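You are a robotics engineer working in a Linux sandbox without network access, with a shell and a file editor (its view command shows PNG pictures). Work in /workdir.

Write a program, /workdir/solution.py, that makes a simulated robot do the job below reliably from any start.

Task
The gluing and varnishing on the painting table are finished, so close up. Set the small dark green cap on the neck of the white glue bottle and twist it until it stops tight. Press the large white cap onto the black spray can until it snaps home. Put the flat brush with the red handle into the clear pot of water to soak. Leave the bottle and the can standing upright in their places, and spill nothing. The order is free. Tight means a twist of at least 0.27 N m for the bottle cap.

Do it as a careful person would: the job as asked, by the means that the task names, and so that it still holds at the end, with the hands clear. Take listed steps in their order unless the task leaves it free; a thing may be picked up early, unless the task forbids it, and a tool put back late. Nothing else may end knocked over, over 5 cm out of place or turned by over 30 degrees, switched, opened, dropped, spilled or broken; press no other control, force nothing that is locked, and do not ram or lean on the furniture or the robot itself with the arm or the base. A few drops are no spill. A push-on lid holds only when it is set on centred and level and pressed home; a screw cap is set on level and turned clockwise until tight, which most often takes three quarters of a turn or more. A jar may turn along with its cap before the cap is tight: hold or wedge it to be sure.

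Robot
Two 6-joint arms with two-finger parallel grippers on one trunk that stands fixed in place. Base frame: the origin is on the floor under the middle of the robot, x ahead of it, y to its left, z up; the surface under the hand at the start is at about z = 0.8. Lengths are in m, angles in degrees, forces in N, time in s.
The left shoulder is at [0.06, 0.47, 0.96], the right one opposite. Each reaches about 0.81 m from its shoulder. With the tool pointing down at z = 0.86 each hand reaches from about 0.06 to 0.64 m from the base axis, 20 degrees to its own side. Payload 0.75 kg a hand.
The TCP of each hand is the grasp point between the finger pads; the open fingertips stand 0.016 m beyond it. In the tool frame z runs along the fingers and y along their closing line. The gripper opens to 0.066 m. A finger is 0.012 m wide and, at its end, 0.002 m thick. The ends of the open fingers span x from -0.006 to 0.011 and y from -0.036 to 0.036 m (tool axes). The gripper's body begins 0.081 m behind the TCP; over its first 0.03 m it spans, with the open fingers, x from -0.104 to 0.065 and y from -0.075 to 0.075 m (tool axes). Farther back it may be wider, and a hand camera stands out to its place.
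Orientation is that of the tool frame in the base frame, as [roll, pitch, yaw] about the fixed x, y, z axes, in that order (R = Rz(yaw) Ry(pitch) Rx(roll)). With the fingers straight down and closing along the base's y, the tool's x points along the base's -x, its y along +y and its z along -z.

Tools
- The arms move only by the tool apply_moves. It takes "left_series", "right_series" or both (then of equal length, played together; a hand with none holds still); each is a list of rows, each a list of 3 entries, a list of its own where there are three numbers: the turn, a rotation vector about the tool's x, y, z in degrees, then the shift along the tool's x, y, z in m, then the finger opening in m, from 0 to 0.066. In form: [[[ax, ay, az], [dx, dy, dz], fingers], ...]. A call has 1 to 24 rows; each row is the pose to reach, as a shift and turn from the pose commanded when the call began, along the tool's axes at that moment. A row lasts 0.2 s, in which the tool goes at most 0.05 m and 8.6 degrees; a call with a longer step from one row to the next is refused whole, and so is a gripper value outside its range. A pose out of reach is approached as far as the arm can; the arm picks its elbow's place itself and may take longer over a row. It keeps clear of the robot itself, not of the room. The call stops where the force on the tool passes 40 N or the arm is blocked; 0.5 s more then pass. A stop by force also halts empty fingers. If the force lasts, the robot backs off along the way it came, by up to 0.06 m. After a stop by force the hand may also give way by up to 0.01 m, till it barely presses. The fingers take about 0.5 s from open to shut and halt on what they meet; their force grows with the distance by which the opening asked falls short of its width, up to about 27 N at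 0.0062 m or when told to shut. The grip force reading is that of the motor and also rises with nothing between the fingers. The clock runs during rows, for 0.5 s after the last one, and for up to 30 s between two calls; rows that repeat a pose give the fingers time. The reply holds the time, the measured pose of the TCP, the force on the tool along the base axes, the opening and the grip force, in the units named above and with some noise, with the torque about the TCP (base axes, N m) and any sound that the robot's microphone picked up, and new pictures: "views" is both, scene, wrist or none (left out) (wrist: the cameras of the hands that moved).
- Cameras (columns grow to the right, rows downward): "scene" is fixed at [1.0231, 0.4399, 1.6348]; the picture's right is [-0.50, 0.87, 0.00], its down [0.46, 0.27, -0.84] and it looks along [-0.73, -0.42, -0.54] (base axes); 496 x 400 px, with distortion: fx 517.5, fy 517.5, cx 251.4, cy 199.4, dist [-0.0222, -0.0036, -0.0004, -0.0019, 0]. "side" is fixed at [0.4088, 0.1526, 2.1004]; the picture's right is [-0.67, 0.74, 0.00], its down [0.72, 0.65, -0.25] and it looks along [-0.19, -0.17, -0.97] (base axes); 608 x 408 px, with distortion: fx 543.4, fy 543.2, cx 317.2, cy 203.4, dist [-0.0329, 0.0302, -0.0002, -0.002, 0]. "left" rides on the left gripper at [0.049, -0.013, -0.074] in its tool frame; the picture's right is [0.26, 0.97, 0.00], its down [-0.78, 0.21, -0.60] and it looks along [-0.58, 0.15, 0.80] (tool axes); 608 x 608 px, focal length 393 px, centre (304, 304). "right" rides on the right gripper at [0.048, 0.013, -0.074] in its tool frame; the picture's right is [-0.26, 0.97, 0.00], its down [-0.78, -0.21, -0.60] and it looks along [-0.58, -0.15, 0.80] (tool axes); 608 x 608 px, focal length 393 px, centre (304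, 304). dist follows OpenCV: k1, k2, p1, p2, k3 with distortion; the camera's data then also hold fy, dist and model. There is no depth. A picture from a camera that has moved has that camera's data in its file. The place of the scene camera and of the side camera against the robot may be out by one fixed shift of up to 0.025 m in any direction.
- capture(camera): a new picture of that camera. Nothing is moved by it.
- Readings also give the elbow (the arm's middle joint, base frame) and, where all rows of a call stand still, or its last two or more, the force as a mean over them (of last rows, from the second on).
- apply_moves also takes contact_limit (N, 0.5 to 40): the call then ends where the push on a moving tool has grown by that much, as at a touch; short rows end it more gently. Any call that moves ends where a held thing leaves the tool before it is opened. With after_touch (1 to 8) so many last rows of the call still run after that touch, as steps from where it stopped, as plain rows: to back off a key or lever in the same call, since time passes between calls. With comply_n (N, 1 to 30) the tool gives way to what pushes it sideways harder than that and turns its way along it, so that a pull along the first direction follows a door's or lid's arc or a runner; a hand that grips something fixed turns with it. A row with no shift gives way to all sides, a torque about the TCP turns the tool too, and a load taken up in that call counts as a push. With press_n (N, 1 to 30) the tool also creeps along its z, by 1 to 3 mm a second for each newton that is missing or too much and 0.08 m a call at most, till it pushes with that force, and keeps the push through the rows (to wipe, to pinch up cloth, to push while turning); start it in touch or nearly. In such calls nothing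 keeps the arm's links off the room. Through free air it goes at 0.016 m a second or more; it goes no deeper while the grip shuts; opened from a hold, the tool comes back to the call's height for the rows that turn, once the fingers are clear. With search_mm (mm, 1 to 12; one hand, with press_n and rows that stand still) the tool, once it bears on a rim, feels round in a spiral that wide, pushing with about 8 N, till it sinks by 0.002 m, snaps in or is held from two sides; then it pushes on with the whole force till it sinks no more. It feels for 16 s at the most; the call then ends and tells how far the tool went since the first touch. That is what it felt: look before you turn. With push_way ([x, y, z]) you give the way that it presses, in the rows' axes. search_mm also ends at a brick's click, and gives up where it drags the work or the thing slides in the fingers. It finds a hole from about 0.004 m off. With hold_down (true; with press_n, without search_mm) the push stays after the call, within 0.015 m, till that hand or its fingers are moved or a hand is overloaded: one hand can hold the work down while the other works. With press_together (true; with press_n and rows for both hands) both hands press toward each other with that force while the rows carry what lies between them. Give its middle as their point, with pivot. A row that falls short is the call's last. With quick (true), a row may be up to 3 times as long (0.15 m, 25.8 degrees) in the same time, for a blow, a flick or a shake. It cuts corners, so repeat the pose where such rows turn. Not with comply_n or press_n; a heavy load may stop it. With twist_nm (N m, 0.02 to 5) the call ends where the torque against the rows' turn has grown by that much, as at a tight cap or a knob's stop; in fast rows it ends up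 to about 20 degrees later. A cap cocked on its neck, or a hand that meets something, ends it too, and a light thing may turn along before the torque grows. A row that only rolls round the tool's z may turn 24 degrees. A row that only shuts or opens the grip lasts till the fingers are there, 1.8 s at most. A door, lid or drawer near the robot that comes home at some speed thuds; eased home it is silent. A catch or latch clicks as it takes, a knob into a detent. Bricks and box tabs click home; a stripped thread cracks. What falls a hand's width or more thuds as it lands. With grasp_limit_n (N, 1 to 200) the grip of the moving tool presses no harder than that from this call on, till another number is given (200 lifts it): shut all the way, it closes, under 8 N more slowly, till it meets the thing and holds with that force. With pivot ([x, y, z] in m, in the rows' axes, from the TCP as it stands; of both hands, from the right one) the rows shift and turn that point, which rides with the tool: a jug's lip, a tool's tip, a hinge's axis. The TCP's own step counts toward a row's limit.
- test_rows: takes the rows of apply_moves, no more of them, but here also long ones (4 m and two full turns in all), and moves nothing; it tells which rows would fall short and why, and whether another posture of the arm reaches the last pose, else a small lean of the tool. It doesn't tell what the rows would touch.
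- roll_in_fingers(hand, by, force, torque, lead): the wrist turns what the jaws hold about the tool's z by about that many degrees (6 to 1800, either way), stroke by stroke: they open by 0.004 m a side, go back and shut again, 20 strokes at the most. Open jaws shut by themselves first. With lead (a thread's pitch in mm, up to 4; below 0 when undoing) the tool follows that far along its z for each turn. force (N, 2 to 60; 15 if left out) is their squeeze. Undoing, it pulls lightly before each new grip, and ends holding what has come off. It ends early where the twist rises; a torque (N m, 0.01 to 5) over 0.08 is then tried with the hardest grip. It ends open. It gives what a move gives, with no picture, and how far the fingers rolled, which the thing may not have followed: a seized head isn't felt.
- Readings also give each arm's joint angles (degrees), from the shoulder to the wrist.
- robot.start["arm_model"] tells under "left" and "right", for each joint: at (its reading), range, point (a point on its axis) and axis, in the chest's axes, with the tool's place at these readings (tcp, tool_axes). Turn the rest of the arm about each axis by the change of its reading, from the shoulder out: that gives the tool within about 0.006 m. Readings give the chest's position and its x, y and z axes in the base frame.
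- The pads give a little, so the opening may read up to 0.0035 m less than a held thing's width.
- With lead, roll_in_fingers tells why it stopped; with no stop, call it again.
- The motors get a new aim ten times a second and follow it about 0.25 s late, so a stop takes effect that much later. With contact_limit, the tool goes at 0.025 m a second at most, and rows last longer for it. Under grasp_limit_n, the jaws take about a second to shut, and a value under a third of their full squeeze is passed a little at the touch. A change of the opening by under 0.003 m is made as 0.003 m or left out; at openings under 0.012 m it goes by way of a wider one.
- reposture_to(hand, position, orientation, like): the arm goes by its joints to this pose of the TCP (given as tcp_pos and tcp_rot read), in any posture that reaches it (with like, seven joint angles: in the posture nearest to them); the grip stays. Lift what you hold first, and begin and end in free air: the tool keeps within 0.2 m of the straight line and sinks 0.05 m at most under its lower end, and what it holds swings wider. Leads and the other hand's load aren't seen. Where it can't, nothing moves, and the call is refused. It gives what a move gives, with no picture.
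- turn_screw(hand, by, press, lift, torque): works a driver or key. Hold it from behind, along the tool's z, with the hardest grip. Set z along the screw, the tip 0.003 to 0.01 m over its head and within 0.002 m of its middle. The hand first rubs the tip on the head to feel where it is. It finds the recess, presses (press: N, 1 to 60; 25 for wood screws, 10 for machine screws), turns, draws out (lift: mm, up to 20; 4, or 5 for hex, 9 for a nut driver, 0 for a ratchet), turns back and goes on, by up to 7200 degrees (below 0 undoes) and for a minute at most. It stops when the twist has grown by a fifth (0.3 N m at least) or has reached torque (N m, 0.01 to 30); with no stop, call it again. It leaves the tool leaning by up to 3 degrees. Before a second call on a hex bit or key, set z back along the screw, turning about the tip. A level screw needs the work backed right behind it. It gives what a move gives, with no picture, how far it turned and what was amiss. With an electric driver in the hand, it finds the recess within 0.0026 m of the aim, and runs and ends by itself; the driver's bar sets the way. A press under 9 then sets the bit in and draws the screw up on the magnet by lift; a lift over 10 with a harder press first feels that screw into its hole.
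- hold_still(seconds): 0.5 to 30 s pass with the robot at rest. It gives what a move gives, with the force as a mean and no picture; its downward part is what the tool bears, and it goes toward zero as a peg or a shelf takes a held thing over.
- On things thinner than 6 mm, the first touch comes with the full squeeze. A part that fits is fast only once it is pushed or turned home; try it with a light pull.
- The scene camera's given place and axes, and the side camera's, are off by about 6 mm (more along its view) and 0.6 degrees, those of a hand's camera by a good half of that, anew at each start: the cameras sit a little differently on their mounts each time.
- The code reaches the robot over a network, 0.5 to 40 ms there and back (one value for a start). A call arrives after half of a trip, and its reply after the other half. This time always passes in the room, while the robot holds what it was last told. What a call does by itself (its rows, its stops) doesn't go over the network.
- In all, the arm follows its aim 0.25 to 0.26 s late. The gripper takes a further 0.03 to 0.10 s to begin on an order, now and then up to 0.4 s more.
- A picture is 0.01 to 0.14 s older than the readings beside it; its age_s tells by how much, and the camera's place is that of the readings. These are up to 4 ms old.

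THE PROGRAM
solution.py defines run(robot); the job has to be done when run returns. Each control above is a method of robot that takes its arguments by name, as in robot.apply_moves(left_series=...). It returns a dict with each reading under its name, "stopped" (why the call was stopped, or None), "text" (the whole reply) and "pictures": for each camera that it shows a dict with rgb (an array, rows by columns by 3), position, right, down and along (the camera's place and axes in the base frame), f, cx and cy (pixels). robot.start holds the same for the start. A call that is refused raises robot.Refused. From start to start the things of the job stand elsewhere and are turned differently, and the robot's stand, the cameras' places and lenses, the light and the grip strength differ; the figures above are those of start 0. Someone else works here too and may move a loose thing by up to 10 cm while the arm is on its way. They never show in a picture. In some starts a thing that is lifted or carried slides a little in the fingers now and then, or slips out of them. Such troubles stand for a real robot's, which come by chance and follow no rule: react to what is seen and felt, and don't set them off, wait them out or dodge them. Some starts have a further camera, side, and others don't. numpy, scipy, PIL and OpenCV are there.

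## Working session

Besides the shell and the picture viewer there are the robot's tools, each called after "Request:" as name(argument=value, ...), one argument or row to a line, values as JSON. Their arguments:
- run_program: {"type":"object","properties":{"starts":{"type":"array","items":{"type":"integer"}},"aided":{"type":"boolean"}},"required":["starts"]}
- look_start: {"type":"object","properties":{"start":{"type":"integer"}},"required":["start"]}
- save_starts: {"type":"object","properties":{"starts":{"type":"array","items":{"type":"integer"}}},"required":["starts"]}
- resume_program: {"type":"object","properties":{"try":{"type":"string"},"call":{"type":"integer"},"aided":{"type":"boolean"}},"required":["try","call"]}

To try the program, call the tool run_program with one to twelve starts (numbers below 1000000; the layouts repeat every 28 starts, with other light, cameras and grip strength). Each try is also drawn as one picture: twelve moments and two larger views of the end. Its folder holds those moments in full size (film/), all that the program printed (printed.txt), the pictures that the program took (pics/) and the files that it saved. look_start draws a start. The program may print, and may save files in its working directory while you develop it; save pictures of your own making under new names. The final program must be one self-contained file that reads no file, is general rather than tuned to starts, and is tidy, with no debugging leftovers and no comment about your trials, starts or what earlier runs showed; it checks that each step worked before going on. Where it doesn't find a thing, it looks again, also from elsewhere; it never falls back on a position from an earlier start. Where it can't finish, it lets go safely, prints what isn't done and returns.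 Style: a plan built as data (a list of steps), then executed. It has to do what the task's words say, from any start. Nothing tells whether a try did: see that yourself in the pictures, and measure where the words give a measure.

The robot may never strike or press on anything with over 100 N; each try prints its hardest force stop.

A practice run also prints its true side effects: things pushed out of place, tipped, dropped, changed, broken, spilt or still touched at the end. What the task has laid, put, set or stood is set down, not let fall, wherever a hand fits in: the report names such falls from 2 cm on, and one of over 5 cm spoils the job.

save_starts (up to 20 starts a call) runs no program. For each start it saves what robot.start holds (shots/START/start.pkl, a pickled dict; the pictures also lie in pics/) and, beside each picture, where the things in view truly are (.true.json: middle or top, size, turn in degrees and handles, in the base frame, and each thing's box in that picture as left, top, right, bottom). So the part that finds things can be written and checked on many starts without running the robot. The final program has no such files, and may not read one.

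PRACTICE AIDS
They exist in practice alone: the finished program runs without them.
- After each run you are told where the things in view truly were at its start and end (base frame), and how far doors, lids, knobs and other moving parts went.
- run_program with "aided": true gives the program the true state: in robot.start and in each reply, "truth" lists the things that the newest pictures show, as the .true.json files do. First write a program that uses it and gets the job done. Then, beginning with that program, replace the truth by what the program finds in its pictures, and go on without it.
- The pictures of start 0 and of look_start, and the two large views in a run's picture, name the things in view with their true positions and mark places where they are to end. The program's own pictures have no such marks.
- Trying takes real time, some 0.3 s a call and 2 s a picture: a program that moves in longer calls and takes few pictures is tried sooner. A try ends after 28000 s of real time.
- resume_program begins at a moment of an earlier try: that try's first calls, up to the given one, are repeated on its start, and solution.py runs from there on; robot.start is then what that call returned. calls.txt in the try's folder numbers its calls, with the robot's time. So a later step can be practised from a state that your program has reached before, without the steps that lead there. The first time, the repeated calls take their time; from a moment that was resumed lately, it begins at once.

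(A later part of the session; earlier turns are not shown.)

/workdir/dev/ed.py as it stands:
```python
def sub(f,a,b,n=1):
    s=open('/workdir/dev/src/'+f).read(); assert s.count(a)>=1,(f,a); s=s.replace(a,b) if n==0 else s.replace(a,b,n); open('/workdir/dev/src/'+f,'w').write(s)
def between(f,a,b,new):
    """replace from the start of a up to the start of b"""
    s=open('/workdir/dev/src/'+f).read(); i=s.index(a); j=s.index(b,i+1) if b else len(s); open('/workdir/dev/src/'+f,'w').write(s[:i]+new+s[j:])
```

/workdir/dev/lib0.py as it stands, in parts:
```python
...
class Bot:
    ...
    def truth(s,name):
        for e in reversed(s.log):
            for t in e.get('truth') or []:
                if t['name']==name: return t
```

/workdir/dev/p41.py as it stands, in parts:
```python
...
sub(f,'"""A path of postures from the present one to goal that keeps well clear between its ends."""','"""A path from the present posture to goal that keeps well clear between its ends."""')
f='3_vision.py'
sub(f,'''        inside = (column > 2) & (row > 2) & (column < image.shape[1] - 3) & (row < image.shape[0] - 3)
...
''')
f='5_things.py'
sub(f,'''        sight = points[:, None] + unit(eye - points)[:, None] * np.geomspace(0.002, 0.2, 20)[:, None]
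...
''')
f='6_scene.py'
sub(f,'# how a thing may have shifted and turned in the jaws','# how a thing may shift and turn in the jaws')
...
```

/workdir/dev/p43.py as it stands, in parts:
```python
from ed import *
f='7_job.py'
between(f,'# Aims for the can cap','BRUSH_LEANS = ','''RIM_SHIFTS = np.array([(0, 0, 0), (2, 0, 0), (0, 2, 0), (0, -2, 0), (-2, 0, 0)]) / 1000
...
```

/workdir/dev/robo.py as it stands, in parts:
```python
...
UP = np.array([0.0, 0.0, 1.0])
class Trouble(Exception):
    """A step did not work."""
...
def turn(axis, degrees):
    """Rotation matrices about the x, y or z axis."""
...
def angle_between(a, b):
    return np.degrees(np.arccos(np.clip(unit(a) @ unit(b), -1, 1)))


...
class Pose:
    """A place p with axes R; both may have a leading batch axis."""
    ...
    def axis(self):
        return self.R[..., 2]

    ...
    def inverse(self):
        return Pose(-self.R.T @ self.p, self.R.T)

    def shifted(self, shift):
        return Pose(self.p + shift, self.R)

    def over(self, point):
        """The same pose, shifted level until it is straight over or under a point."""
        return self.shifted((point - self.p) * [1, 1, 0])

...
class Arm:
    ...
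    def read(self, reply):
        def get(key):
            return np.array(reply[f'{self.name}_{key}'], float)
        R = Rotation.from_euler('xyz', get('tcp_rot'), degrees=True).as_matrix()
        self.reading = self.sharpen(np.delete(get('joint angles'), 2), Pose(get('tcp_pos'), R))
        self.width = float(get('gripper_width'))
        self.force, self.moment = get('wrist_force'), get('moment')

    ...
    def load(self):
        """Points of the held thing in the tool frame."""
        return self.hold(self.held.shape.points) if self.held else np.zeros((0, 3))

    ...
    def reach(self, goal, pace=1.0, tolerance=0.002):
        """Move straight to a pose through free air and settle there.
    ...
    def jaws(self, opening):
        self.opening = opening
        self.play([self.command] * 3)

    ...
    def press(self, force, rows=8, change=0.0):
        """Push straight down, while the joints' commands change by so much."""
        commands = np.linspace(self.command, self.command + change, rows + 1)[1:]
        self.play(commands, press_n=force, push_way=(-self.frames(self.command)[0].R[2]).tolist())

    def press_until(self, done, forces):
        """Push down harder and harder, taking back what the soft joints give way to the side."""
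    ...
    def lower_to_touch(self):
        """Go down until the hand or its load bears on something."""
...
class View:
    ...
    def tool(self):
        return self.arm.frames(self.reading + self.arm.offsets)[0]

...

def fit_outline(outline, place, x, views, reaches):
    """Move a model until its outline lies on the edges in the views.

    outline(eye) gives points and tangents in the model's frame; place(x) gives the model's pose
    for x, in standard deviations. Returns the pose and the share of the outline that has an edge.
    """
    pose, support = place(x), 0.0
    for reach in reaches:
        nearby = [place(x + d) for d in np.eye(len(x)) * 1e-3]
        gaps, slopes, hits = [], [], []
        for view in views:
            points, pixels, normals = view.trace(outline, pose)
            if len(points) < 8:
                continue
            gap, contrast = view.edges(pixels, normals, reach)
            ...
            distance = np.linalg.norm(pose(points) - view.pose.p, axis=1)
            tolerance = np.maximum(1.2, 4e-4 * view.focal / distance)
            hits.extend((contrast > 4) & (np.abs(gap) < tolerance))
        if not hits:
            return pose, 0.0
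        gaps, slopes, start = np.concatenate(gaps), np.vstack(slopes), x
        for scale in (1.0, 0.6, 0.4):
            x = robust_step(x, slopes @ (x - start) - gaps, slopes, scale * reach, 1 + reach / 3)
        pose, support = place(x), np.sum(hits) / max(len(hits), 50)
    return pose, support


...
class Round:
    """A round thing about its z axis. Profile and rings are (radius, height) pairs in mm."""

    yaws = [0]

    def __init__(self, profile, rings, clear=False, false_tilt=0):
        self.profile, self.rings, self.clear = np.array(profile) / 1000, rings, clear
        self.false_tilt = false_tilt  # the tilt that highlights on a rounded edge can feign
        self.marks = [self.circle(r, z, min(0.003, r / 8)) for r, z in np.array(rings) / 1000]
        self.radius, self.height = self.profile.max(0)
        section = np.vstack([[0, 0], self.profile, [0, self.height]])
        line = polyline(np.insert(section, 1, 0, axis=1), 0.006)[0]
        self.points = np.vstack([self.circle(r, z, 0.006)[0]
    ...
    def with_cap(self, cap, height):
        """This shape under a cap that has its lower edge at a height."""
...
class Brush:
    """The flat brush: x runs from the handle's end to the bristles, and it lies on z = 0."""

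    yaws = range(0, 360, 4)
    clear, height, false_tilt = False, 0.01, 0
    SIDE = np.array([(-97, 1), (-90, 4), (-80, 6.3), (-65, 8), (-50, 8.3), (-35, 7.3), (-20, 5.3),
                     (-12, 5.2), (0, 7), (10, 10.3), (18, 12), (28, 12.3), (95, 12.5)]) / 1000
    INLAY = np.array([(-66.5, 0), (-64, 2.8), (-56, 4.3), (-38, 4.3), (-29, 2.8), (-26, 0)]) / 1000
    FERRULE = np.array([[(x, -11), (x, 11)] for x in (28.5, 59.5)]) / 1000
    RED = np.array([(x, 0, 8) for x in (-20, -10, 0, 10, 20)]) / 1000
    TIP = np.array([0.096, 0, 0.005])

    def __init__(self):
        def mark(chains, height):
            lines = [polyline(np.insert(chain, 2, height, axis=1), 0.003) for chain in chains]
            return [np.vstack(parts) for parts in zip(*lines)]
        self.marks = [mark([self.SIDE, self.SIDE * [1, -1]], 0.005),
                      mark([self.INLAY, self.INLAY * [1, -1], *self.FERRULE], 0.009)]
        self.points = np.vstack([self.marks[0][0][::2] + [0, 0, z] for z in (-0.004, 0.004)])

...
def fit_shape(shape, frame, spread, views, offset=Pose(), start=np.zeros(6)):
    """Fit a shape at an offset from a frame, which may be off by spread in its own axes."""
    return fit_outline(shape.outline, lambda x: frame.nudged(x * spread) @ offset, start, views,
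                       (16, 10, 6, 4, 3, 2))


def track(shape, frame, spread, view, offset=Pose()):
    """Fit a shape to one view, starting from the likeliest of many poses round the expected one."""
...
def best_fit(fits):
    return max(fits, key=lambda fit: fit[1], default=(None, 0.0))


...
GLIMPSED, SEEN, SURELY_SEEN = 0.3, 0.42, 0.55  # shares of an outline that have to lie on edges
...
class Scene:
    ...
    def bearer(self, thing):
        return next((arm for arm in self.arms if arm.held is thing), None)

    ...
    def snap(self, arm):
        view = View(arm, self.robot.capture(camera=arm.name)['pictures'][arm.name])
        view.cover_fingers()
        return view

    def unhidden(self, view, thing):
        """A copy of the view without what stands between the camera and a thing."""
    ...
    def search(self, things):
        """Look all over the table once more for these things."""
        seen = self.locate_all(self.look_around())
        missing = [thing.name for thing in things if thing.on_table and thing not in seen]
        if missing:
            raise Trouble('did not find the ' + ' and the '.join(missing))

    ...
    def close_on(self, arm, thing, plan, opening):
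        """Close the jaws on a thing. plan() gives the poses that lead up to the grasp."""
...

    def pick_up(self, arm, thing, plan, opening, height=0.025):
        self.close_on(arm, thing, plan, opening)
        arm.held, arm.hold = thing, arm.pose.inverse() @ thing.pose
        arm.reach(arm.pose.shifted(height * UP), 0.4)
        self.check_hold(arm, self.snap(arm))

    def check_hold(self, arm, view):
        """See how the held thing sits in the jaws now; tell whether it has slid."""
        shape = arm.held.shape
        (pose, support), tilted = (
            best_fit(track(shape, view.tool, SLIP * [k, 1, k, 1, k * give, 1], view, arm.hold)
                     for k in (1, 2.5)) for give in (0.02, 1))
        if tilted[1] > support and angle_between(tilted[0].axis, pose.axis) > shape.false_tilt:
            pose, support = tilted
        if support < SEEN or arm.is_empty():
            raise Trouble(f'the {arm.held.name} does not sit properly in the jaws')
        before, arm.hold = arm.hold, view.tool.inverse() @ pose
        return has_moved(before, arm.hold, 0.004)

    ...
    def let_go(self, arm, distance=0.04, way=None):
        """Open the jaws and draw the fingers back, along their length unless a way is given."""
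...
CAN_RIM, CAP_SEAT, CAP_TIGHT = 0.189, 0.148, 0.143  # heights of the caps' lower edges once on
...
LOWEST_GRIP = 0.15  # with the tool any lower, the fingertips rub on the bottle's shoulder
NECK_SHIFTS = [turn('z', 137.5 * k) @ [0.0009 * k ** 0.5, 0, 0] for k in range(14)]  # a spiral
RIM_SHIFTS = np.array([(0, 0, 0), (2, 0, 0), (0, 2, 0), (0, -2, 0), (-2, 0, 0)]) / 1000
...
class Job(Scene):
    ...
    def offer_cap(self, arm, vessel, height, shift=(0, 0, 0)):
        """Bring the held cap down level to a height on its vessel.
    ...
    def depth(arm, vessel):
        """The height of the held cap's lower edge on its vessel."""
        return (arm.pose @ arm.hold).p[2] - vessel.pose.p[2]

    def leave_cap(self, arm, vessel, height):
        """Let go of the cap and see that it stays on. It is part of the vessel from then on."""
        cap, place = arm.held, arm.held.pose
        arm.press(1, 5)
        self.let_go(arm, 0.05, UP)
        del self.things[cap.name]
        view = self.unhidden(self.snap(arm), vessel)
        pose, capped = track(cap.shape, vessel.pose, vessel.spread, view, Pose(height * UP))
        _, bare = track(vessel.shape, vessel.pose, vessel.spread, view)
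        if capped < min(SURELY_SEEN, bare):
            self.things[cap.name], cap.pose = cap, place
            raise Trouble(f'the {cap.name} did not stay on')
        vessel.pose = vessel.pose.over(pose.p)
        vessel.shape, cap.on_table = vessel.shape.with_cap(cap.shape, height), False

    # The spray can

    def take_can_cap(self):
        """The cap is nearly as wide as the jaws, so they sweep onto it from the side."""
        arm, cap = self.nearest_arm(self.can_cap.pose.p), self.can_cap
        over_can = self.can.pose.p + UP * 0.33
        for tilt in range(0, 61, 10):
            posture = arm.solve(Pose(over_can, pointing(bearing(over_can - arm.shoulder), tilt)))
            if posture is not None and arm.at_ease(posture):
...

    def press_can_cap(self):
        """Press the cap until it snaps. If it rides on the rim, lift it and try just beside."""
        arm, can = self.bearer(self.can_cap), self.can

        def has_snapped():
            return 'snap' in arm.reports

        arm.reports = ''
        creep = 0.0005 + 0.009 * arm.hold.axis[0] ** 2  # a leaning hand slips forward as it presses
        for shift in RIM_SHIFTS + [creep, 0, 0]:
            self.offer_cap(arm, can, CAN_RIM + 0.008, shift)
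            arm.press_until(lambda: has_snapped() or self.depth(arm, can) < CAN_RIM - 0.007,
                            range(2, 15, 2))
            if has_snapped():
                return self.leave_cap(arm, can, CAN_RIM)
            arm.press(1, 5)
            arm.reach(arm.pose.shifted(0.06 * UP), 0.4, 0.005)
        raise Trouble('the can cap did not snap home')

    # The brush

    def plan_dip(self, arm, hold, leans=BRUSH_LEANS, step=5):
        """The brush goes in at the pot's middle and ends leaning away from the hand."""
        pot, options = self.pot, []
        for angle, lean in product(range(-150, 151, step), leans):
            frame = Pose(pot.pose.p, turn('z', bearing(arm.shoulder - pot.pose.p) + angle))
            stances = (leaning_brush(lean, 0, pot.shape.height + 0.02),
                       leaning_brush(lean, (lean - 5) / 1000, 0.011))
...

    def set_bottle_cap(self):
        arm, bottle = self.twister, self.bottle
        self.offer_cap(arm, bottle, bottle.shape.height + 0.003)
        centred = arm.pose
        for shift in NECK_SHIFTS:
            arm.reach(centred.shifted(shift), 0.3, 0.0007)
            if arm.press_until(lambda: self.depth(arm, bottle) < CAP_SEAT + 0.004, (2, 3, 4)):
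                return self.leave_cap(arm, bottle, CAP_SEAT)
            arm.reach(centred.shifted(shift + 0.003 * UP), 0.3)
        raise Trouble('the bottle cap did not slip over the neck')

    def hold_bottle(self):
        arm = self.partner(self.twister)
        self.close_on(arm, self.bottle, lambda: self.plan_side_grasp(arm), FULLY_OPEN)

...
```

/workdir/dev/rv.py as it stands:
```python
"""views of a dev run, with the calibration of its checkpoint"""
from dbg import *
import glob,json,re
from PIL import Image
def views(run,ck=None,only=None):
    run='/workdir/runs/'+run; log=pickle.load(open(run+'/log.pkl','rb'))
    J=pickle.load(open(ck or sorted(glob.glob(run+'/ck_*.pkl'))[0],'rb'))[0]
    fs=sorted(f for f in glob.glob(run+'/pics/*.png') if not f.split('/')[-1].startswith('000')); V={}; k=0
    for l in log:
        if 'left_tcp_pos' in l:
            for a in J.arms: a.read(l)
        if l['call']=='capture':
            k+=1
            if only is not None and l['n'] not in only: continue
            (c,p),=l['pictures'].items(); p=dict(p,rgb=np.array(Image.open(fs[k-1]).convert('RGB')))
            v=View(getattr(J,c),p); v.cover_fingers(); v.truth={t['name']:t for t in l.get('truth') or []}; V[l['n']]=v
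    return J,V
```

View /workdir/view/a.png

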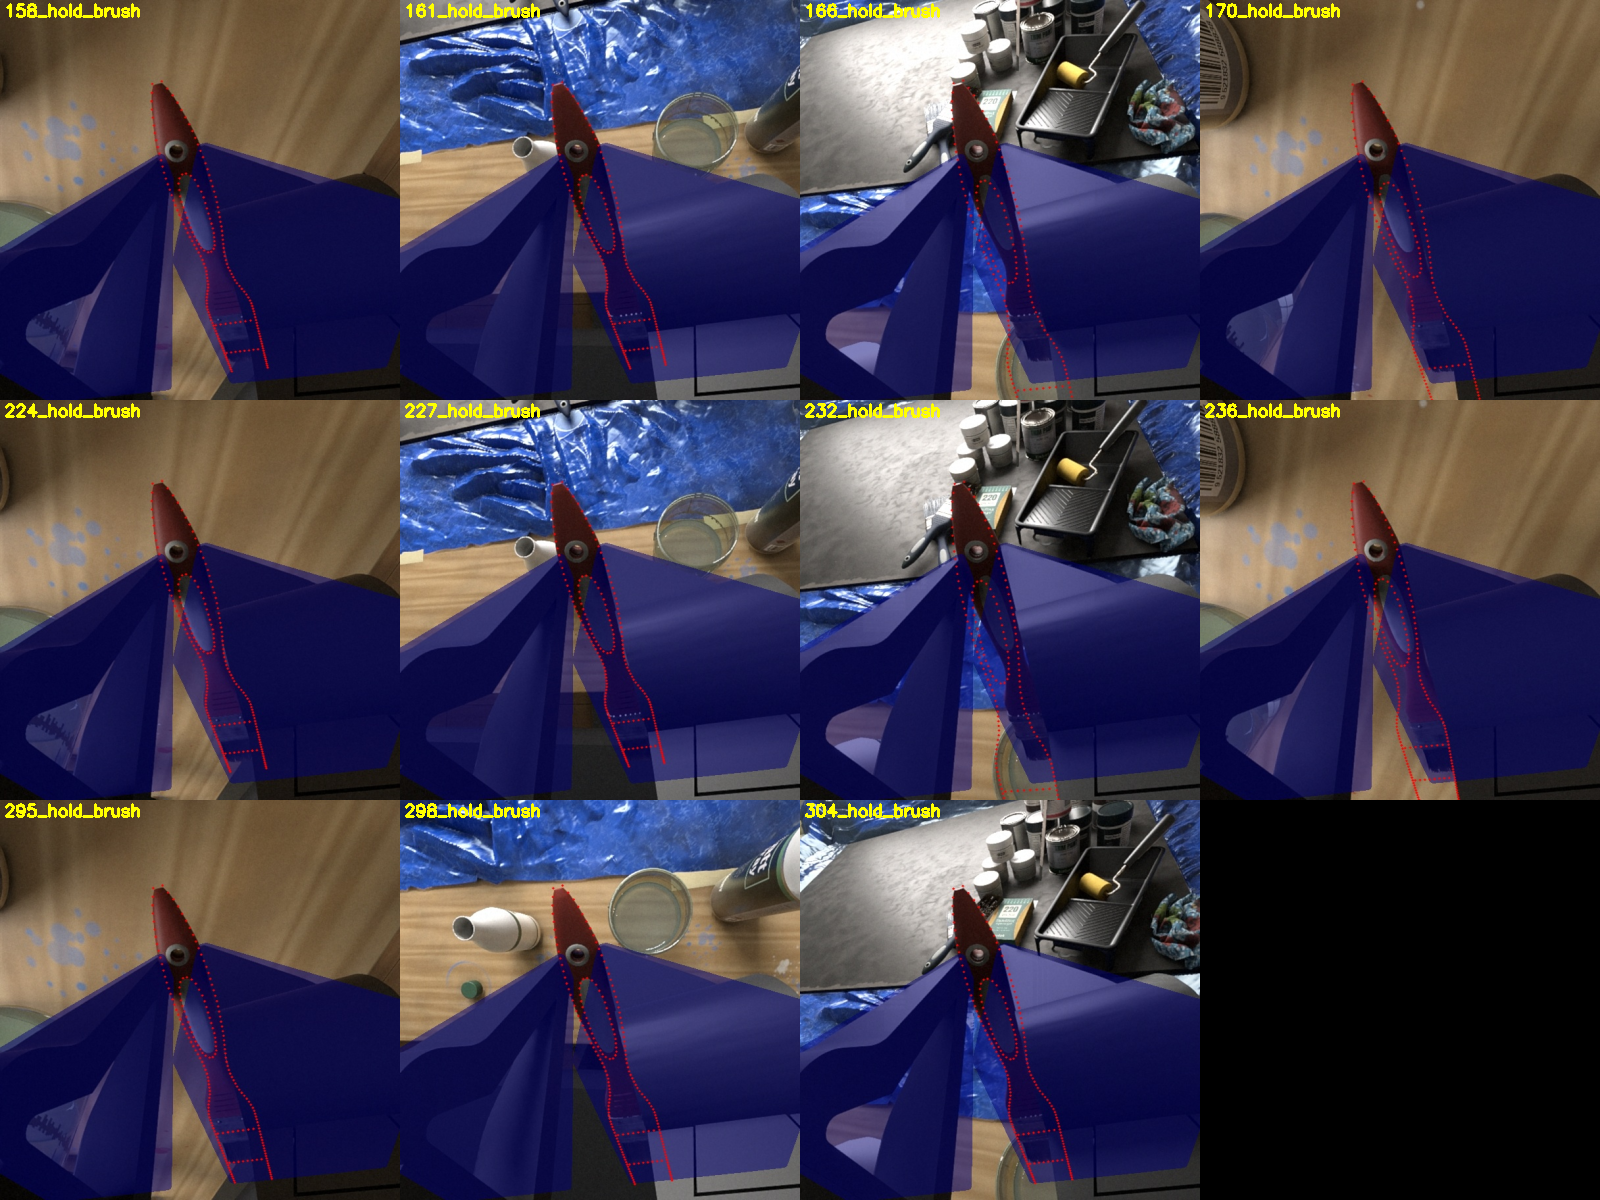

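```bash
cd /workdir/runs; cat > /workdir/dev/t17.py <<'E'
import pickle,numpy as np,glob,re
R=[];S=[];F=[];N=[]
for d in sorted(glob.glob('/workdir/runs/03[4-9]*')+glob.glob('/workdir/runs/04*')):
    try: T=open(d+'/dev.txt').read()
    except: continue
    if '===== set_bottle_cap' not in T: continue
    log={l['n']:l for l in pickle.load(open(d+'/log.pkl','rb'))}
    for seg in T.split('===== set_bottle_cap')[1:]:
        seg=seg.split('=====')[0]
        b=re.findall(r'locate bottle 1 True sup \S+ p \[\S+ \S+ (\S+)\]',seg); h=re.findall(r'hold bottle cap sup \S+ p \[\S+ \S+ (\S+)\]',seg)
        if not b or not h: continue
        k=0
        for m in re.finditer(r'(\d+) press \((\d),\) p \[\S+ \S+ (\S+)\]',seg):
            t={x['name']:x for x in log[int(m[1])].get('truth') or []}
            if 'bottle cap' not in t: continue
            c=np.array(t['bottle cap']['centre']); o=(c-t['glue bottle']['centre'])[:2]*1e3
            dep=float(m[3])-float(h[-1])/1e3-float(b[-1])
            R.append((int(m[2]),c[2],dep-(c[2]-.809),np.hypot(*o),t['bottle cap']['tilt']))
            if m[2]=='2':
                k+=1
                if k==1: F.append(o)
        N.append(k)
R=np.array(R)
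for f in (2,3,4): print(f,dict(zip(*[x.tolist() for x in np.unique(R[R[:,0]==f,1],return_counts=True)])))
print('depth error',np.round(np.percentile(R[:,2],[0,5,50,95,100])*1e3,1))
print('first offsets',np.mean(F,0),np.std(F,0),np.percentile(np.hypot(*np.array(F).T),[50,90,100])); print('attempts',np.bincount(N))
for r in (0,1,1.5,2,2.3,3,4): 
    k=(R[:,3]>=r)&(R[:,3]<r+.4)&((R[:,0]==4)|(R[:,1]<.961)); print(r,k.sum(),(R[k,1]<.961).mean() if k.sum() else '')
E
python /workdir/dev/t17.py
```

```text
2 {0.957: 2, 0.958: 1, 0.959: 3, 0.96: 2, 0.961: 8, 0.962: 5, 0.963: 5, 0.964: 7, 0.965: 30, 0.966: 49, 0.967: 3, 0.968: 2, 0.97: 1}
3 {0.957: 12, 0.958: 1, 0.959: 2, 0.96: 1, 0.963: 2, 0.964: 2, 0.965: 38, 0.966: 31}
4 {0.957: 6, 0.958: 1, 0.959: 1, 0.961: 1, 0.962: 1, 0.964: 2, 0.965: 34, 0.966: 24, 0.967: 1}
depth error [-6.7 -3.9 -1.9  0.2  0.9]
first offsets [0.05       0.11666667] [1.1891874  1.15602288] [1.41421356 2.23606798 3.60555128]
attempts [ 0 39  5  7  3  1  4  1]
0 13 1.0
1 16 0.8125
1.5 0 
2 24 0.125
2.3 0 
3 11 0.0
4 4 0.0
```

```bash
cd /workdir/dev; python - <<'E'
from ed import *
sub('5_things.py',"axis=1), 0.003) for chain in chains]","axis=1), 0.0015) for chain in chains]")
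sub('5_things.py',"self.marks[0][0][::2] + [0, 0, z]","self.marks[0][0][::4] + [0, 0, z]")
between('7_job.py','    def leave_cap','    # The spray can','''    def leave_cap(self, arm, vessel, height):
        """Let go of the cap; tell whether it sits well. It is then part of the vessel."""
        cap, place = arm.held, arm.held.pose
        self.let_go(arm, 0.05, UP)
        del self.things[cap.name]
        view = self.unhidden(self.snap(arm), vessel)
        pose, capped = track(cap.shape, vessel.pose, vessel.spread, view, Pose(height * UP))
        _, bare = track(vessel.shape, vessel.pose, vessel.spread, view)
        if capped < min(SURELY_SEEN, bare):
            self.things[cap.name], cap.pose = cap, place
            return False
        vessel.pose = vessel.pose.over(pose.p)
        vessel.shape, cap.on_table = vessel.shape.with_cap(cap.shape, height), False
        return True

''')
between('7_job.py','    def press_can_cap','    # The brush','''    def press_can_cap(self):
        """Press the cap until it snaps. If it rides on the rim, lift it and try just beside."""
        arm, can = self.bearer(self.can_cap), self.can

        def has_snapped():
            return 'snap' in arm.reports

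        arm.reports = ''
        creep = 0.0005 + 0.009 * arm.hold.axis[0] ** 2  # a leaning hand slips forward as it presses
        for shift in RIM_SHIFTS + [creep, 0, 0]:
            self.offer_cap(arm, can, CAN_RIM + 0.008, shift)
            arm.press_until(lambda: has_snapped() or self.depth(arm, can) < CAN_RIM - 0.007,
                            range(2, 15, 2))
            arm.press(1, 5)
            if not has_snapped():
                arm.reach(arm.pose.shifted(0.015 * UP), 0.3, 0.005)
                if not has_snapped():
                    arm.reach(arm.pose.shifted(0.045 * UP), 0.4, 0.005)
                    continue
                arm.lower_to_touch()
            if self.leave_cap(arm, can, CAN_RIM):
                return
            raise Trouble('the can cap did not stay on')
        raise Trouble('the can cap did not snap home')

''')
between('7_job.py','    def set_bottle_cap','    def hold_bottle','''    def seat_bottle_cap(self, arm):
        """Feel the neck's height off centre, then try round the middle until the cap sinks lower."""
        def sinks_below(depth):
            return arm.press_until(lambda: self.depth(arm, self.bottle) < depth, (2, 3, 4))

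        self.offer_cap(arm, self.bottle, self.bottle.shape.height + 0.004, [0, OFF_CENTRE, 0])
        centred = arm.pose @ Pose([0, -OFF_CENTRE, 0])
        sinks_below(0)
        rim = self.depth(arm, self.bottle)
        centred.p[2] = arm.pose.p[2] + 0.005
        for shift in NECK_SHIFTS:
            arm.reach(centred.over(arm.pose.p).shifted(0.002 * UP), 0.3)
            arm.reach(centred.shifted(shift), 0.3, 0.0007)
            if sinks_below(rim - 0.0045):
                return arm.press(1, 5)
        raise Trouble('the bottle cap did not slip over the neck')

    def set_bottle_cap(self):
        """Set the cap on the neck. If it comes to sit cocked, take it off and set it on anew."""
        arm, cap = self.twister, self.bottle_cap
        for _ in range(3):
            self.seat_bottle_cap(arm)
            grasp = arm.pose.shifted(-0.003 * UP)
            if self.leave_cap(arm, self.bottle, CAP_SEAT):
                return
            arm.reach(grasp, 0.3, 0.001)
            arm.jaws(0.0)
            if arm.width < 2 * cap.shape.radius - 0.004:
                raise Trouble('the bottle cap fell off the neck')
            self.lift(arm, cap, 0.03)
        raise Trouble('the bottle cap does not sit level')

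''')
sub('7_job.py',"NECK_SHIFTS =","OFF_CENTRE = 0.006  # so far from the middle, the bottle cap is sure to land on the neck's rim\nNECK_SHIFTS =")
between('6_scene.py','    def pick_up','    def check_hold','''    def pick_up(self, arm, thing, plan, opening, height=0.025):
        self.close_on(arm, thing, plan, opening)
        arm.hold = arm.pose.inverse() @ thing.pose
        self.lift(arm, thing, height)

    def lift(self, arm, thing, height):
        arm.held = thing
        arm.reach(arm.pose.shifted(height * UP), 0.4)
        self.check_hold(arm, self.snap(arm))

''')
E
python build.py; awk 'length>100' robo.py; OMP_NUM_THREADS=1 timeout 550 python t16.py 040_start135 037_start126 039_start134 2>&1 | cut -c1-150
```

```text
        """Feel the neck's height off centre, then try round the middle until the cap sinks lower."""
040_start135 158 ok eye 87 [ 0.4  0.4 -2.1] -0.0 | old sup 0.48 [0.0, 0.9, -4.2] [-0.1, -2.4, 0.5]
040_start135 161 ok eye 88 [-0.3  0.  -1.1] -0.9 | old sup 0.44 [-0.3, 0.2, -2.1] [0.1, -1.4, -0.1]
040_start135 166 ok eye 87 [ 0.4  0.3 -0.6] -0.0 | old sup 0.51 [3.0, 1.6, -28.0] [0.1, -16.8, -0.7]
040_start135 170 ok eye 86 [ 0.1 -0.  -1. ] -0.0 | old sup 0.42 [-1.6, 1.9, 6.7] [0.3, 6.0, -0.9]
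040_start135 224 ok eye 89 [ 0.2  1.  -5.5] -3.2 | old sup 0.48 [0.1, 0.9, -4.0] [-0.2, -2.4, 0.7]
040_start135 227 ok eye 88 [-0.1  0.3 -0.1] 0.0 | old sup 0.46 [-0.2, 0.2, -1.9] [0.1, -0.9, -0.1]
040_start135 232 ok eye 87 [ 1.   0.9 -1.5] 0.0 | old sup 0.48 [2.6, -2.7, -27.1] [-0.1, -17.8, 1.7]
040_start135 236 ok eye 88 [-0.4 -0.6  0.8] -0.0 | old sup 0.4 [-2.4, -0.8, 15.7] [-0.2, 10.5, 0.5]
040_start135 295 ok eye 87 [ 0.3  0.2 -1.7] -0.0 | old sup 0.46 [-0.2, 1.1, -6.3] [-0.1, -4.4, 0.3]
040_start135 298 ok eye 86 [ 0.   0.  -1.5] -0.3 | old sup 0.46 [0.1, 0.1, -0.9] [0.1, -0.0, 0.1]
040_start135 304 ok eye 85 [0.  0.2 0.2] 0.6 | old sup 0.42 [-0.1, 0.2, 0.0] [0.0, 0.3, -0.0]
037_start126 85 ok eye 50 [-9.4  1.3 12.2] -1.8 | old sup 0.91 [17.2, 1.2, 6.2] [-0.6, 22.1, -0.4]
037_start126 90 ok eye 43 [ 2.1 -0.7  3.8] 4.2 | old sup 0.94 [-5.5, -0.7, 8.9] [0.4, -0.2, 0.8]
037_start126 92 ok eye 44 [-0.9  0.3  1.7] 0.2 | old sup 0.93 [-3.9, 1.9, 7.0] [-1.0, -0.0, -0.4]
037_start126 95 ok eye 43 [ 0.2 -0.1  0. ] 0.2 | old sup 0.92 [-3.2, 1.5, 5.8] [-0.7, 0.0, -0.3]
037_start126 99 ok eye 43 [-0.1  0.   0.7] 0.3 | old sup 0.92 [-1.6, 0.9, 2.7] [-0.4, -0.0, -0.2]
037_start126 100 ok eye 43 [0.1 0.  0.1] 0.2 | old sup 0.94 [-1.3, 0.8, 2.2] [-0.3, -0.0, -0.3]
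037_start126 164 ok eye 77 [ 1.7 -0.1 -1.6] 0.1 | old sup 0.82 [1.9, -0.1, -1.8] [-0.0, 0.4, -0.2]
037_start126 167 ok eye 76 [ 0.1 -0.1 -0.1] 0.7 | old sup 0.79 [0.1, -0.1, 0.2] [0.3, 0.3, -0.0]
037_start126 170 ok eye 76 [-0.1 -0.   0.1] -0.0 | old sup 0.8 [-0.1, 0.0, 0.1] [0.2, -0.0, -0.1]
039_start134 83 ok eye 111 [ 0.3  0.6 -1.1] 2.4 | old sup 0.81 [0.2, 0.6, -0.8] [-0.1, 2.0, -0.4]
039_start134 85 ok eye 103 [ -1.6  -1.4 -11.1] 8.1 | old sup 0.81 [0.2, -0.1, -0.4] [0.0, 0.7, -0.2]
039_start134 88 ok eye 110 [ 2.1  1.2 10. ] -6.5 | old sup 0.84 [0.1, -0.1, -0.3] [-0.0, 0.3, -0.1]
039_start134 90 ok eye 111 [-0.3  0.2  0.8] -1.0 | old sup 0.83 [0.1, -0.0, -0.3] [-0.0, 0.3, -0.1]
039_start134 92 ok eye 103 [ -2.1  -1.3 -10.7] 5.4 | old sup 0.8 [0.1, -0.1, -0.2] [0.0, 0.4, -0.1]
039_start134 95 ok eye 110 [ 2.1  1.3 10.5] -5.3 | old sup 0.81 [0.2, -0.1, -0.5] [-0.0, 0.5, -0.1]
039_start134 98 ok eye 103 [ -2.2  -1.3 -10.5] 4.8 | old sup 0.84 [0.1, -0.0, -0.2] [-0.0, 0.3, -0.1]
039_start134 99 ok eye 102 [-0.1  0.  -0.1] -0.7 | old sup 0.84 [0.0, -0.0, -0.1] [-0.0, 0.2, -0.1]
039_start134 119 ok eye 103 [ 1.9 -1.7 -2.1] 0.0 | old sup 0.89 [2.4, -2.0, -3.6] [-0.0, 2.4, 0.4]
039_start134 121 ok eye 97 [ 2.2 -0.9 -8.2] 9.6 | old sup 0.88 [2.4, -1.0, -8.7] [0.1, 9.4, -0.7]
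039_start134 123 ok eye 96 [-0.3 -0.1 -0.5] 0.0 | old sup 0.89 [-0.8, 0.0, 2.1] [-0.2, -5.4, 0.2]
039_start134 125 ok eye 97 [ 0.1 -0.   0.1] 0.0 | old sup 0.89 [-0.0, -0.0, -0.5] [-0.2, 0.2, 0.0]
039_start134 130 ok eye 100 [-1.4 -0.6  4.6] -7.2 | old sup 0.94 [-0.6, -0.8, 2.8] [-0.0, -2.5, -0.7]
```

```bash
cd /workdir/dev; python - <<'E'
from ed import *
sub('5_things.py',"axis=1), 0.0015) for chain in chains]","axis=1), 0.003) for chain in chains]")
sub('5_things.py',"self.marks[0][0][::4] + [0, 0, z]","self.marks[0][0][::2] + [0, 0, z]")
sub('3_vision.py',"def fit_outline(outline, place, x, views, reaches):","def fit_outline(outline, place, x, views, reaches, fewest=50):")
sub('3_vision.py','''Returns the pose and the share of the outline that has an edge.
''','''Returns the pose and the share of the outline that has an edge.
    With under the fewest points in sight, the missing ones count as without an edge.
''')
sub('3_vision.py',"max(len(hits), 50)","max(len(hits), fewest)")
sub('5_things.py',"(16, 10, 6, 4, 3, 2))","(16, 10, 6, 4, 3, 2), shape.fewest)")
sub('5_things.py',"    yaws = [0]\n","    yaws, fewest = [0], 50\n")
sub('5_things.py',"    yaws = range(0, 360, 4)\n","    yaws, fewest = range(0, 360, 4), 28  # the fingers may hide all but the handle's end\n")
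sub('7_job.py',"off centre, then try round the middle until the cap sinks lower.","off centre, then try round the middle till the cap sinks in.")
E
python build.py; awk 'length>100' robo.py; OMP_NUM_THREADS=1 timeout 550 python t16.py 040_start135 037_start126 039_start134 2>&1 | cut -c1-150
```

```text
040_start135 158 ok eye 88 [ 0.3  0.4 -1.7] -0.0 | old sup 0.48 [0.0, 0.9, -4.2] [-0.1, -2.4, 0.5]
040_start135 161 ok eye 87 [-0.1 -0.1 -0.4] -0.0 | old sup 0.44 [-0.3, 0.2, -2.1] [0.1, -1.4, -0.1]
040_start135 166 ok eye 87 [ 0.4  0.3 -0.8] -0.0 | old sup 0.51 [3.0, 1.6, -28.0] [0.1, -16.8, -0.7]
040_start135 170 ok eye 87 [ 0.1 -0.1 -1. ] -0.6 | old sup 0.42 [-1.6, 1.9, 6.7] [0.3, 6.0, -0.9]
040_start135 224 ok eye 87 [ 0.4  0.4 -1.1] -0.0 | old sup 0.48 [0.1, 0.9, -4.0] [-0.2, -2.4, 0.7]
040_start135 227 ok eye 86 [-0.1  0.  -0.9] -0.0 | old sup 0.46 [-0.2, 0.2, -1.9] [0.1, -0.9, -0.1]
040_start135 232 ok eye 86 [ 0.3  0.2 -0.5] -0.0 | old sup 0.48 [2.6, -2.7, -27.1] [-0.1, -17.8, 1.7]
040_start135 236 ok eye 86 [ 0.3 -0.2 -0.1] -0.0 | old sup 0.4 [-2.4, -0.8, 15.7] [-0.2, 10.5, 0.5]
040_start135 295 ok eye 90 [-0.2  1.1 -6.3] -4.4 | old sup 0.46 [-0.2, 1.1, -6.3] [-0.1, -4.4, 0.3]
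040_start135 298 ok eye 89 [ 0.1  0.1 -0.8] -0.0 | old sup 0.46 [0.1, 0.1, -0.9] [0.1, -0.0, 0.1]
040_start135 304 ok eye 88 [-0.   0.2  0.4] 0.9 | old sup 0.42 [-0.1, 0.2, 0.0] [0.0, 0.3, -0.0]
037_start126 85 ok eye 45 [-3.8 -0.6  3.8] -0.9 | old sup 0.91 [17.2, 1.2, 6.2] [-0.6, 22.1, -0.4]
037_start126 90 ok eye 36 [ 5.  -0.3  0.3] 5.0 | old sup 0.94 [-5.5, -0.7, 8.9] [0.4, -0.2, 0.8]
037_start126 92 ok eye 36 [ 0.3 -0.9 -0.9] -0.0 | old sup 0.93 [-3.9, 1.9, 7.0] [-1.0, -0.0, -0.4]
037_start126 95 ok eye 36 [-0.3  0.   0.6] 0.0 | old sup 0.92 [-3.2, 1.5, 5.8] [-0.7, 0.0, -0.3]
037_start126 99 ok eye 36 [ 0.1 -0.   0.3] 0.2 | old sup 0.92 [-1.6, 0.9, 2.7] [-0.4, -0.0, -0.2]
037_start126 100 ok eye 35 [0.  0.  0.2] 0.1 | old sup 0.94 [-1.3, 0.8, 2.2] [-0.3, -0.0, -0.3]
037_start126 164 ok eye 76 [ 2.  -0.1 -1.9] 0.4 | old sup 0.82 [1.9, -0.1, -1.8] [-0.0, 0.4, -0.2]
037_start126 167 ok eye 76 [ 0.1 -0.1  0.2] 0.4 | old sup 0.79 [0.1, -0.1, 0.2] [0.3, 0.3, -0.0]
037_start126 170 ok eye 76 [-0.1  0.   0. ] -0.0 | old sup 0.8 [-0.1, 0.0, 0.1] [0.2, -0.0, -0.1]
039_start134 83 ok eye 111 [ 0.3  0.7 -0.9] 2.0 | old sup 0.81 [0.2, 0.6, -0.8] [-0.1, 2.0, -0.4]
039_start134 85 ok eye 110 [ 0.2 -0.1 -0.3] 0.7 | old sup 0.81 [0.2, -0.1, -0.4] [0.0, 0.7, -0.2]
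039_start134 88 ok eye 110 [-0. -0.  0.] 0.0 | old sup 0.84 [0.1, -0.1, -0.3] [-0.0, 0.3, -0.1]
039_start134 90 ok eye 110 [ 0. -0. -0.] 0.0 | old sup 0.83 [0.1, -0.0, -0.3] [-0.0, 0.3, -0.1]
039_start134 92 ok eye 111 [-0.  -0.   0.1] 0.0 | old sup 0.8 [0.1, -0.1, -0.2] [0.0, 0.4, -0.1]
039_start134 95 ok eye 110 [ 0.  -0.  -0.1] 0.0 | old sup 0.81 [0.2, -0.1, -0.5] [-0.0, 0.5, -0.1]
039_start134 98 ok eye 110 [ 0.1 -0.  -0.2] 0.3 | old sup 0.84 [0.1, -0.0, -0.2] [-0.0, 0.3, -0.1]
039_start134 99 ok eye 110 [-0. -0.  0.] 0.0 | old sup 0.84 [0.0, -0.0, -0.1] [-0.0, 0.2, -0.1]
039_start134 119 ok eye 102 [ 2.5 -2.2 -4.4] 3.1 | old sup 0.89 [2.4, -2.0, -3.6] [-0.0, 2.4, 0.4]
039_start134 121 ok eye 95 [ 2.4 -0.7 -8. ] 11.6 | old sup 0.88 [2.4, -1.0, -8.7] [0.1, 9.4, -0.7]
039_start134 123 ok eye 94 [ 0.1 -0.2 -1.1] 1.4 | old sup 0.89 [-0.8, 0.0, 2.1] [-0.2, -5.4, 0.2]
039_start134 125 ok eye 94 [ 0.  -0.1 -0.2] -0.0 | old sup 0.89 [-0.0, -0.0, -0.5] [-0.2, 0.2, 0.0]
039_start134 130 ok eye 99 [-2.6 -0.4  6.2] -11.6 | old sup 0.94 [-0.6, -0.8, 2.8] [-0.0, -2.5, -0.7]
```

```bash
cd /workdir/dev; cat > t18.py <<'E'
from rv import *
import sys
def check(J,arm,view,lt,ls):
    shape=arm.held.shape; h=view.tool@arm.hold
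    fits=[track(shape, view.tool, SLIP * [k, 1, k, 1, k * give, 1], view, arm.hold) for give in (0.02,1) for k in (1,2.5)]
    pose,sup=max(fits,key=lambda f:f[1]-lt*angle_between(f[0].axis,h.axis)-ls*1e3*np.linalg.norm(f[0].p-h.p))
    if sup>=SEEN: arm.hold=view.tool.inverse()@pose
    return sup
VAR=[(0,0),(.004,0),(.008,0),(.003,.003)]
for d in sorted(sum([glob.glob('/workdir/runs/'+a+'*') for a in sys.argv[1:]],[])):
    run=d.split('/')[-1]; L=open(d+'/dev.txt').read().split('\n'); ev=[]
    for l in L:
        if 'locate brush 1 True' in l: loc=l
        elif ' jaws ' in l and ' 0.0 ->' in l: jw=int(l.split()[0]); side=l.split()[2]; new=True
        elif 'hold brush' in l: ev.append((int(l.split()[0]),side,new and (jw,loc),l)); new=False
    J,V=views(run,sorted(glob.glob(d+'/ck_*.pkl'))[1],only={e[0] for e in ev}|{int(e[2][1].split()[0]) for e in ev if e[2]})
    log={l['n']:l for l in pickle.load(open(d+'/log.pkl','rb'))}
    b=J.things['brush']; b.shape=SHAPES['brush']
    for n,side,first,l in ev:
        a=getattr(J,side)
        if first:
            jw,loc=first; v=V[int(loc.split()[0])]; p=eval(re.search(r' p (\[.*?\])',loc)[1]); y=v.truth['small brush']['yaw']
            pose,_=best_fit(track(b.shape,Pose(p,turn('z',y+k)),b.spread/3,v) for k in (0,180))
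            a.read(log[jw]); a.held=b; H=[a.pose.inverse()@pose]*len(VAR); H0=H[0]
        t=V[n].truth.get('small brush'); o=[]; done={}
        for i,var in enumerate(VAR):
            a.hold=H[i]; s=check(J,a,V[n],*var); H[i]=a.hold
            o.append(angle_between((V[n].tool@a.hold).axis,UP)-t['tilt'] if t else np.nan)
        print(run,n,t and t['tilt'],'%.1f'%(angle_between((V[n].tool@H0).axis,UP)-t['tilt']) if t else 'nan',*['%.1f'%x for x in o],flush=True)
E
export OMP_NUM_THREADS=1; (nohup python t18.py 039 036 > t18a.txt 2>&1 &) ; (nohup python t18.py 040 037 > t18b.txt 2>&1 &); sleep 500; wc -l t18?.txt; tail -3 t18a.txt
```

```text
 129 t18a.txt
 100 t18b.txt
 229 total
039_start66 80 1 -0.8 -0.6 -0.6 -0.6 -0.6
039_start66 83 49 -3.6 -3.6 -3.6 -3.6 -3.6
039_start66 88 75 -3.0 -3.0 -3.0 -3.0 -3.0
```

```bash
cd /workdir/dev; ps aux | grep t18 | head; wc -l t18a.txt t18b.txt; head -5 t18a.txt; cat t18.py
```

```text
agent    10615  0.0  0.0   4320  2640 ?        S    23:54   0:00 grep t18
 129 t18a.txt
 100 t18b.txt
 229 total
036_start101 89 8 -7.5 2.3 2.3 2.3 2.3
036_start101 92 72 -11.4 -1.1 -1.1 -1.1 -1.1
036_start101 95 71 -11.0 -0.8 -0.8 -0.8 -0.8
036_start104 80 0 0.1 1.4 1.4 1.4 1.4
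036_start104 83 44 -0.1 1.1 1.1 1.1 1.1
from rv import *
import sys
def check(J,arm,view,lt,ls):
    shape=arm.held.shape; h=view.tool@arm.hold
    fits=[track(shape, view.tool, SLIP * [k, 1, k, 1, k * give, 1], view, arm.hold) for give in (0.02,1) for k in (1,2.5)]
    pose,sup=max(fits,key=lambda f:f[1]-lt*angle_between(f[0].axis,h.axis)-ls*1e3*np.linalg.norm(f[0].p-h.p))
    if sup>=SEEN: arm.hold=view.tool.inverse()@pose
    return sup
VAR=[(0,0),(.004,0),(.008,0),(.003,.003)]
for d in sorted(sum([glob.glob('/workdir/runs/'+a+'*') for a in sys.argv[1:]],[])):
    run=d.split('/')[-1]; L=open(d+'/dev.txt').read().split('\n'); ev=[]
    for l in L:
        if 'locate brush 1 True' in l: loc=l
        elif ' jaws ' in l and ' 0.0 ->' in l: jw=int(l.split()[0]); side=l.split()[2]; new=True
        elif 'hold brush' in l: ev.append((int(l.split()[0]),side,new and (jw,loc),l)); new=False
    J,V=views(run,sorted(glob.glob(d+'/ck_*.pkl'))[1],only={e[0] for e in ev}|{int(e[2][1].split()[0]) for e in ev if e[2]})
    log={l['n']:l for l in pickle.load(open(d+'/log.pkl','rb'))}
    b=J.things['brush']; b.shape=SHAPES['brush']
    for n,side,first,l in ev:
        a=getattr(J,side)
        if first:
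            jw,loc=first; v=V[int(loc.split()[0])]; p=eval(re.search(r' p (\[.*?\])',loc)[1]); y=v.truth['small brush']['yaw']
            pose,_=best_fit(track(b.shape,Pose(p,turn('z',y+k)),b.spread/3,v) for k in (0,180))
            a.read(log[jw]); a.held=b; H=[a.pose.inverse()@pose]*len(VAR); H0=H[0]
        t=V[n].truth.get('small brush'); o=[]; done={}
        for i,var in enumerate(VAR):
            a.hold=H[i]; s=check(J,a,V[n],*var); H[i]=a.hold
            o.append(angle_between((V[n].tool@a.hold).axis,UP)-t['tilt'] if t else np.nan)
        print(run,n,t and t['tilt'],'%.1f'%(angle_between((V[n].tool@H0).axis,UP)-t['tilt']) if t else 'nan',*['%.1f'%x for x in o],flush=True)
```

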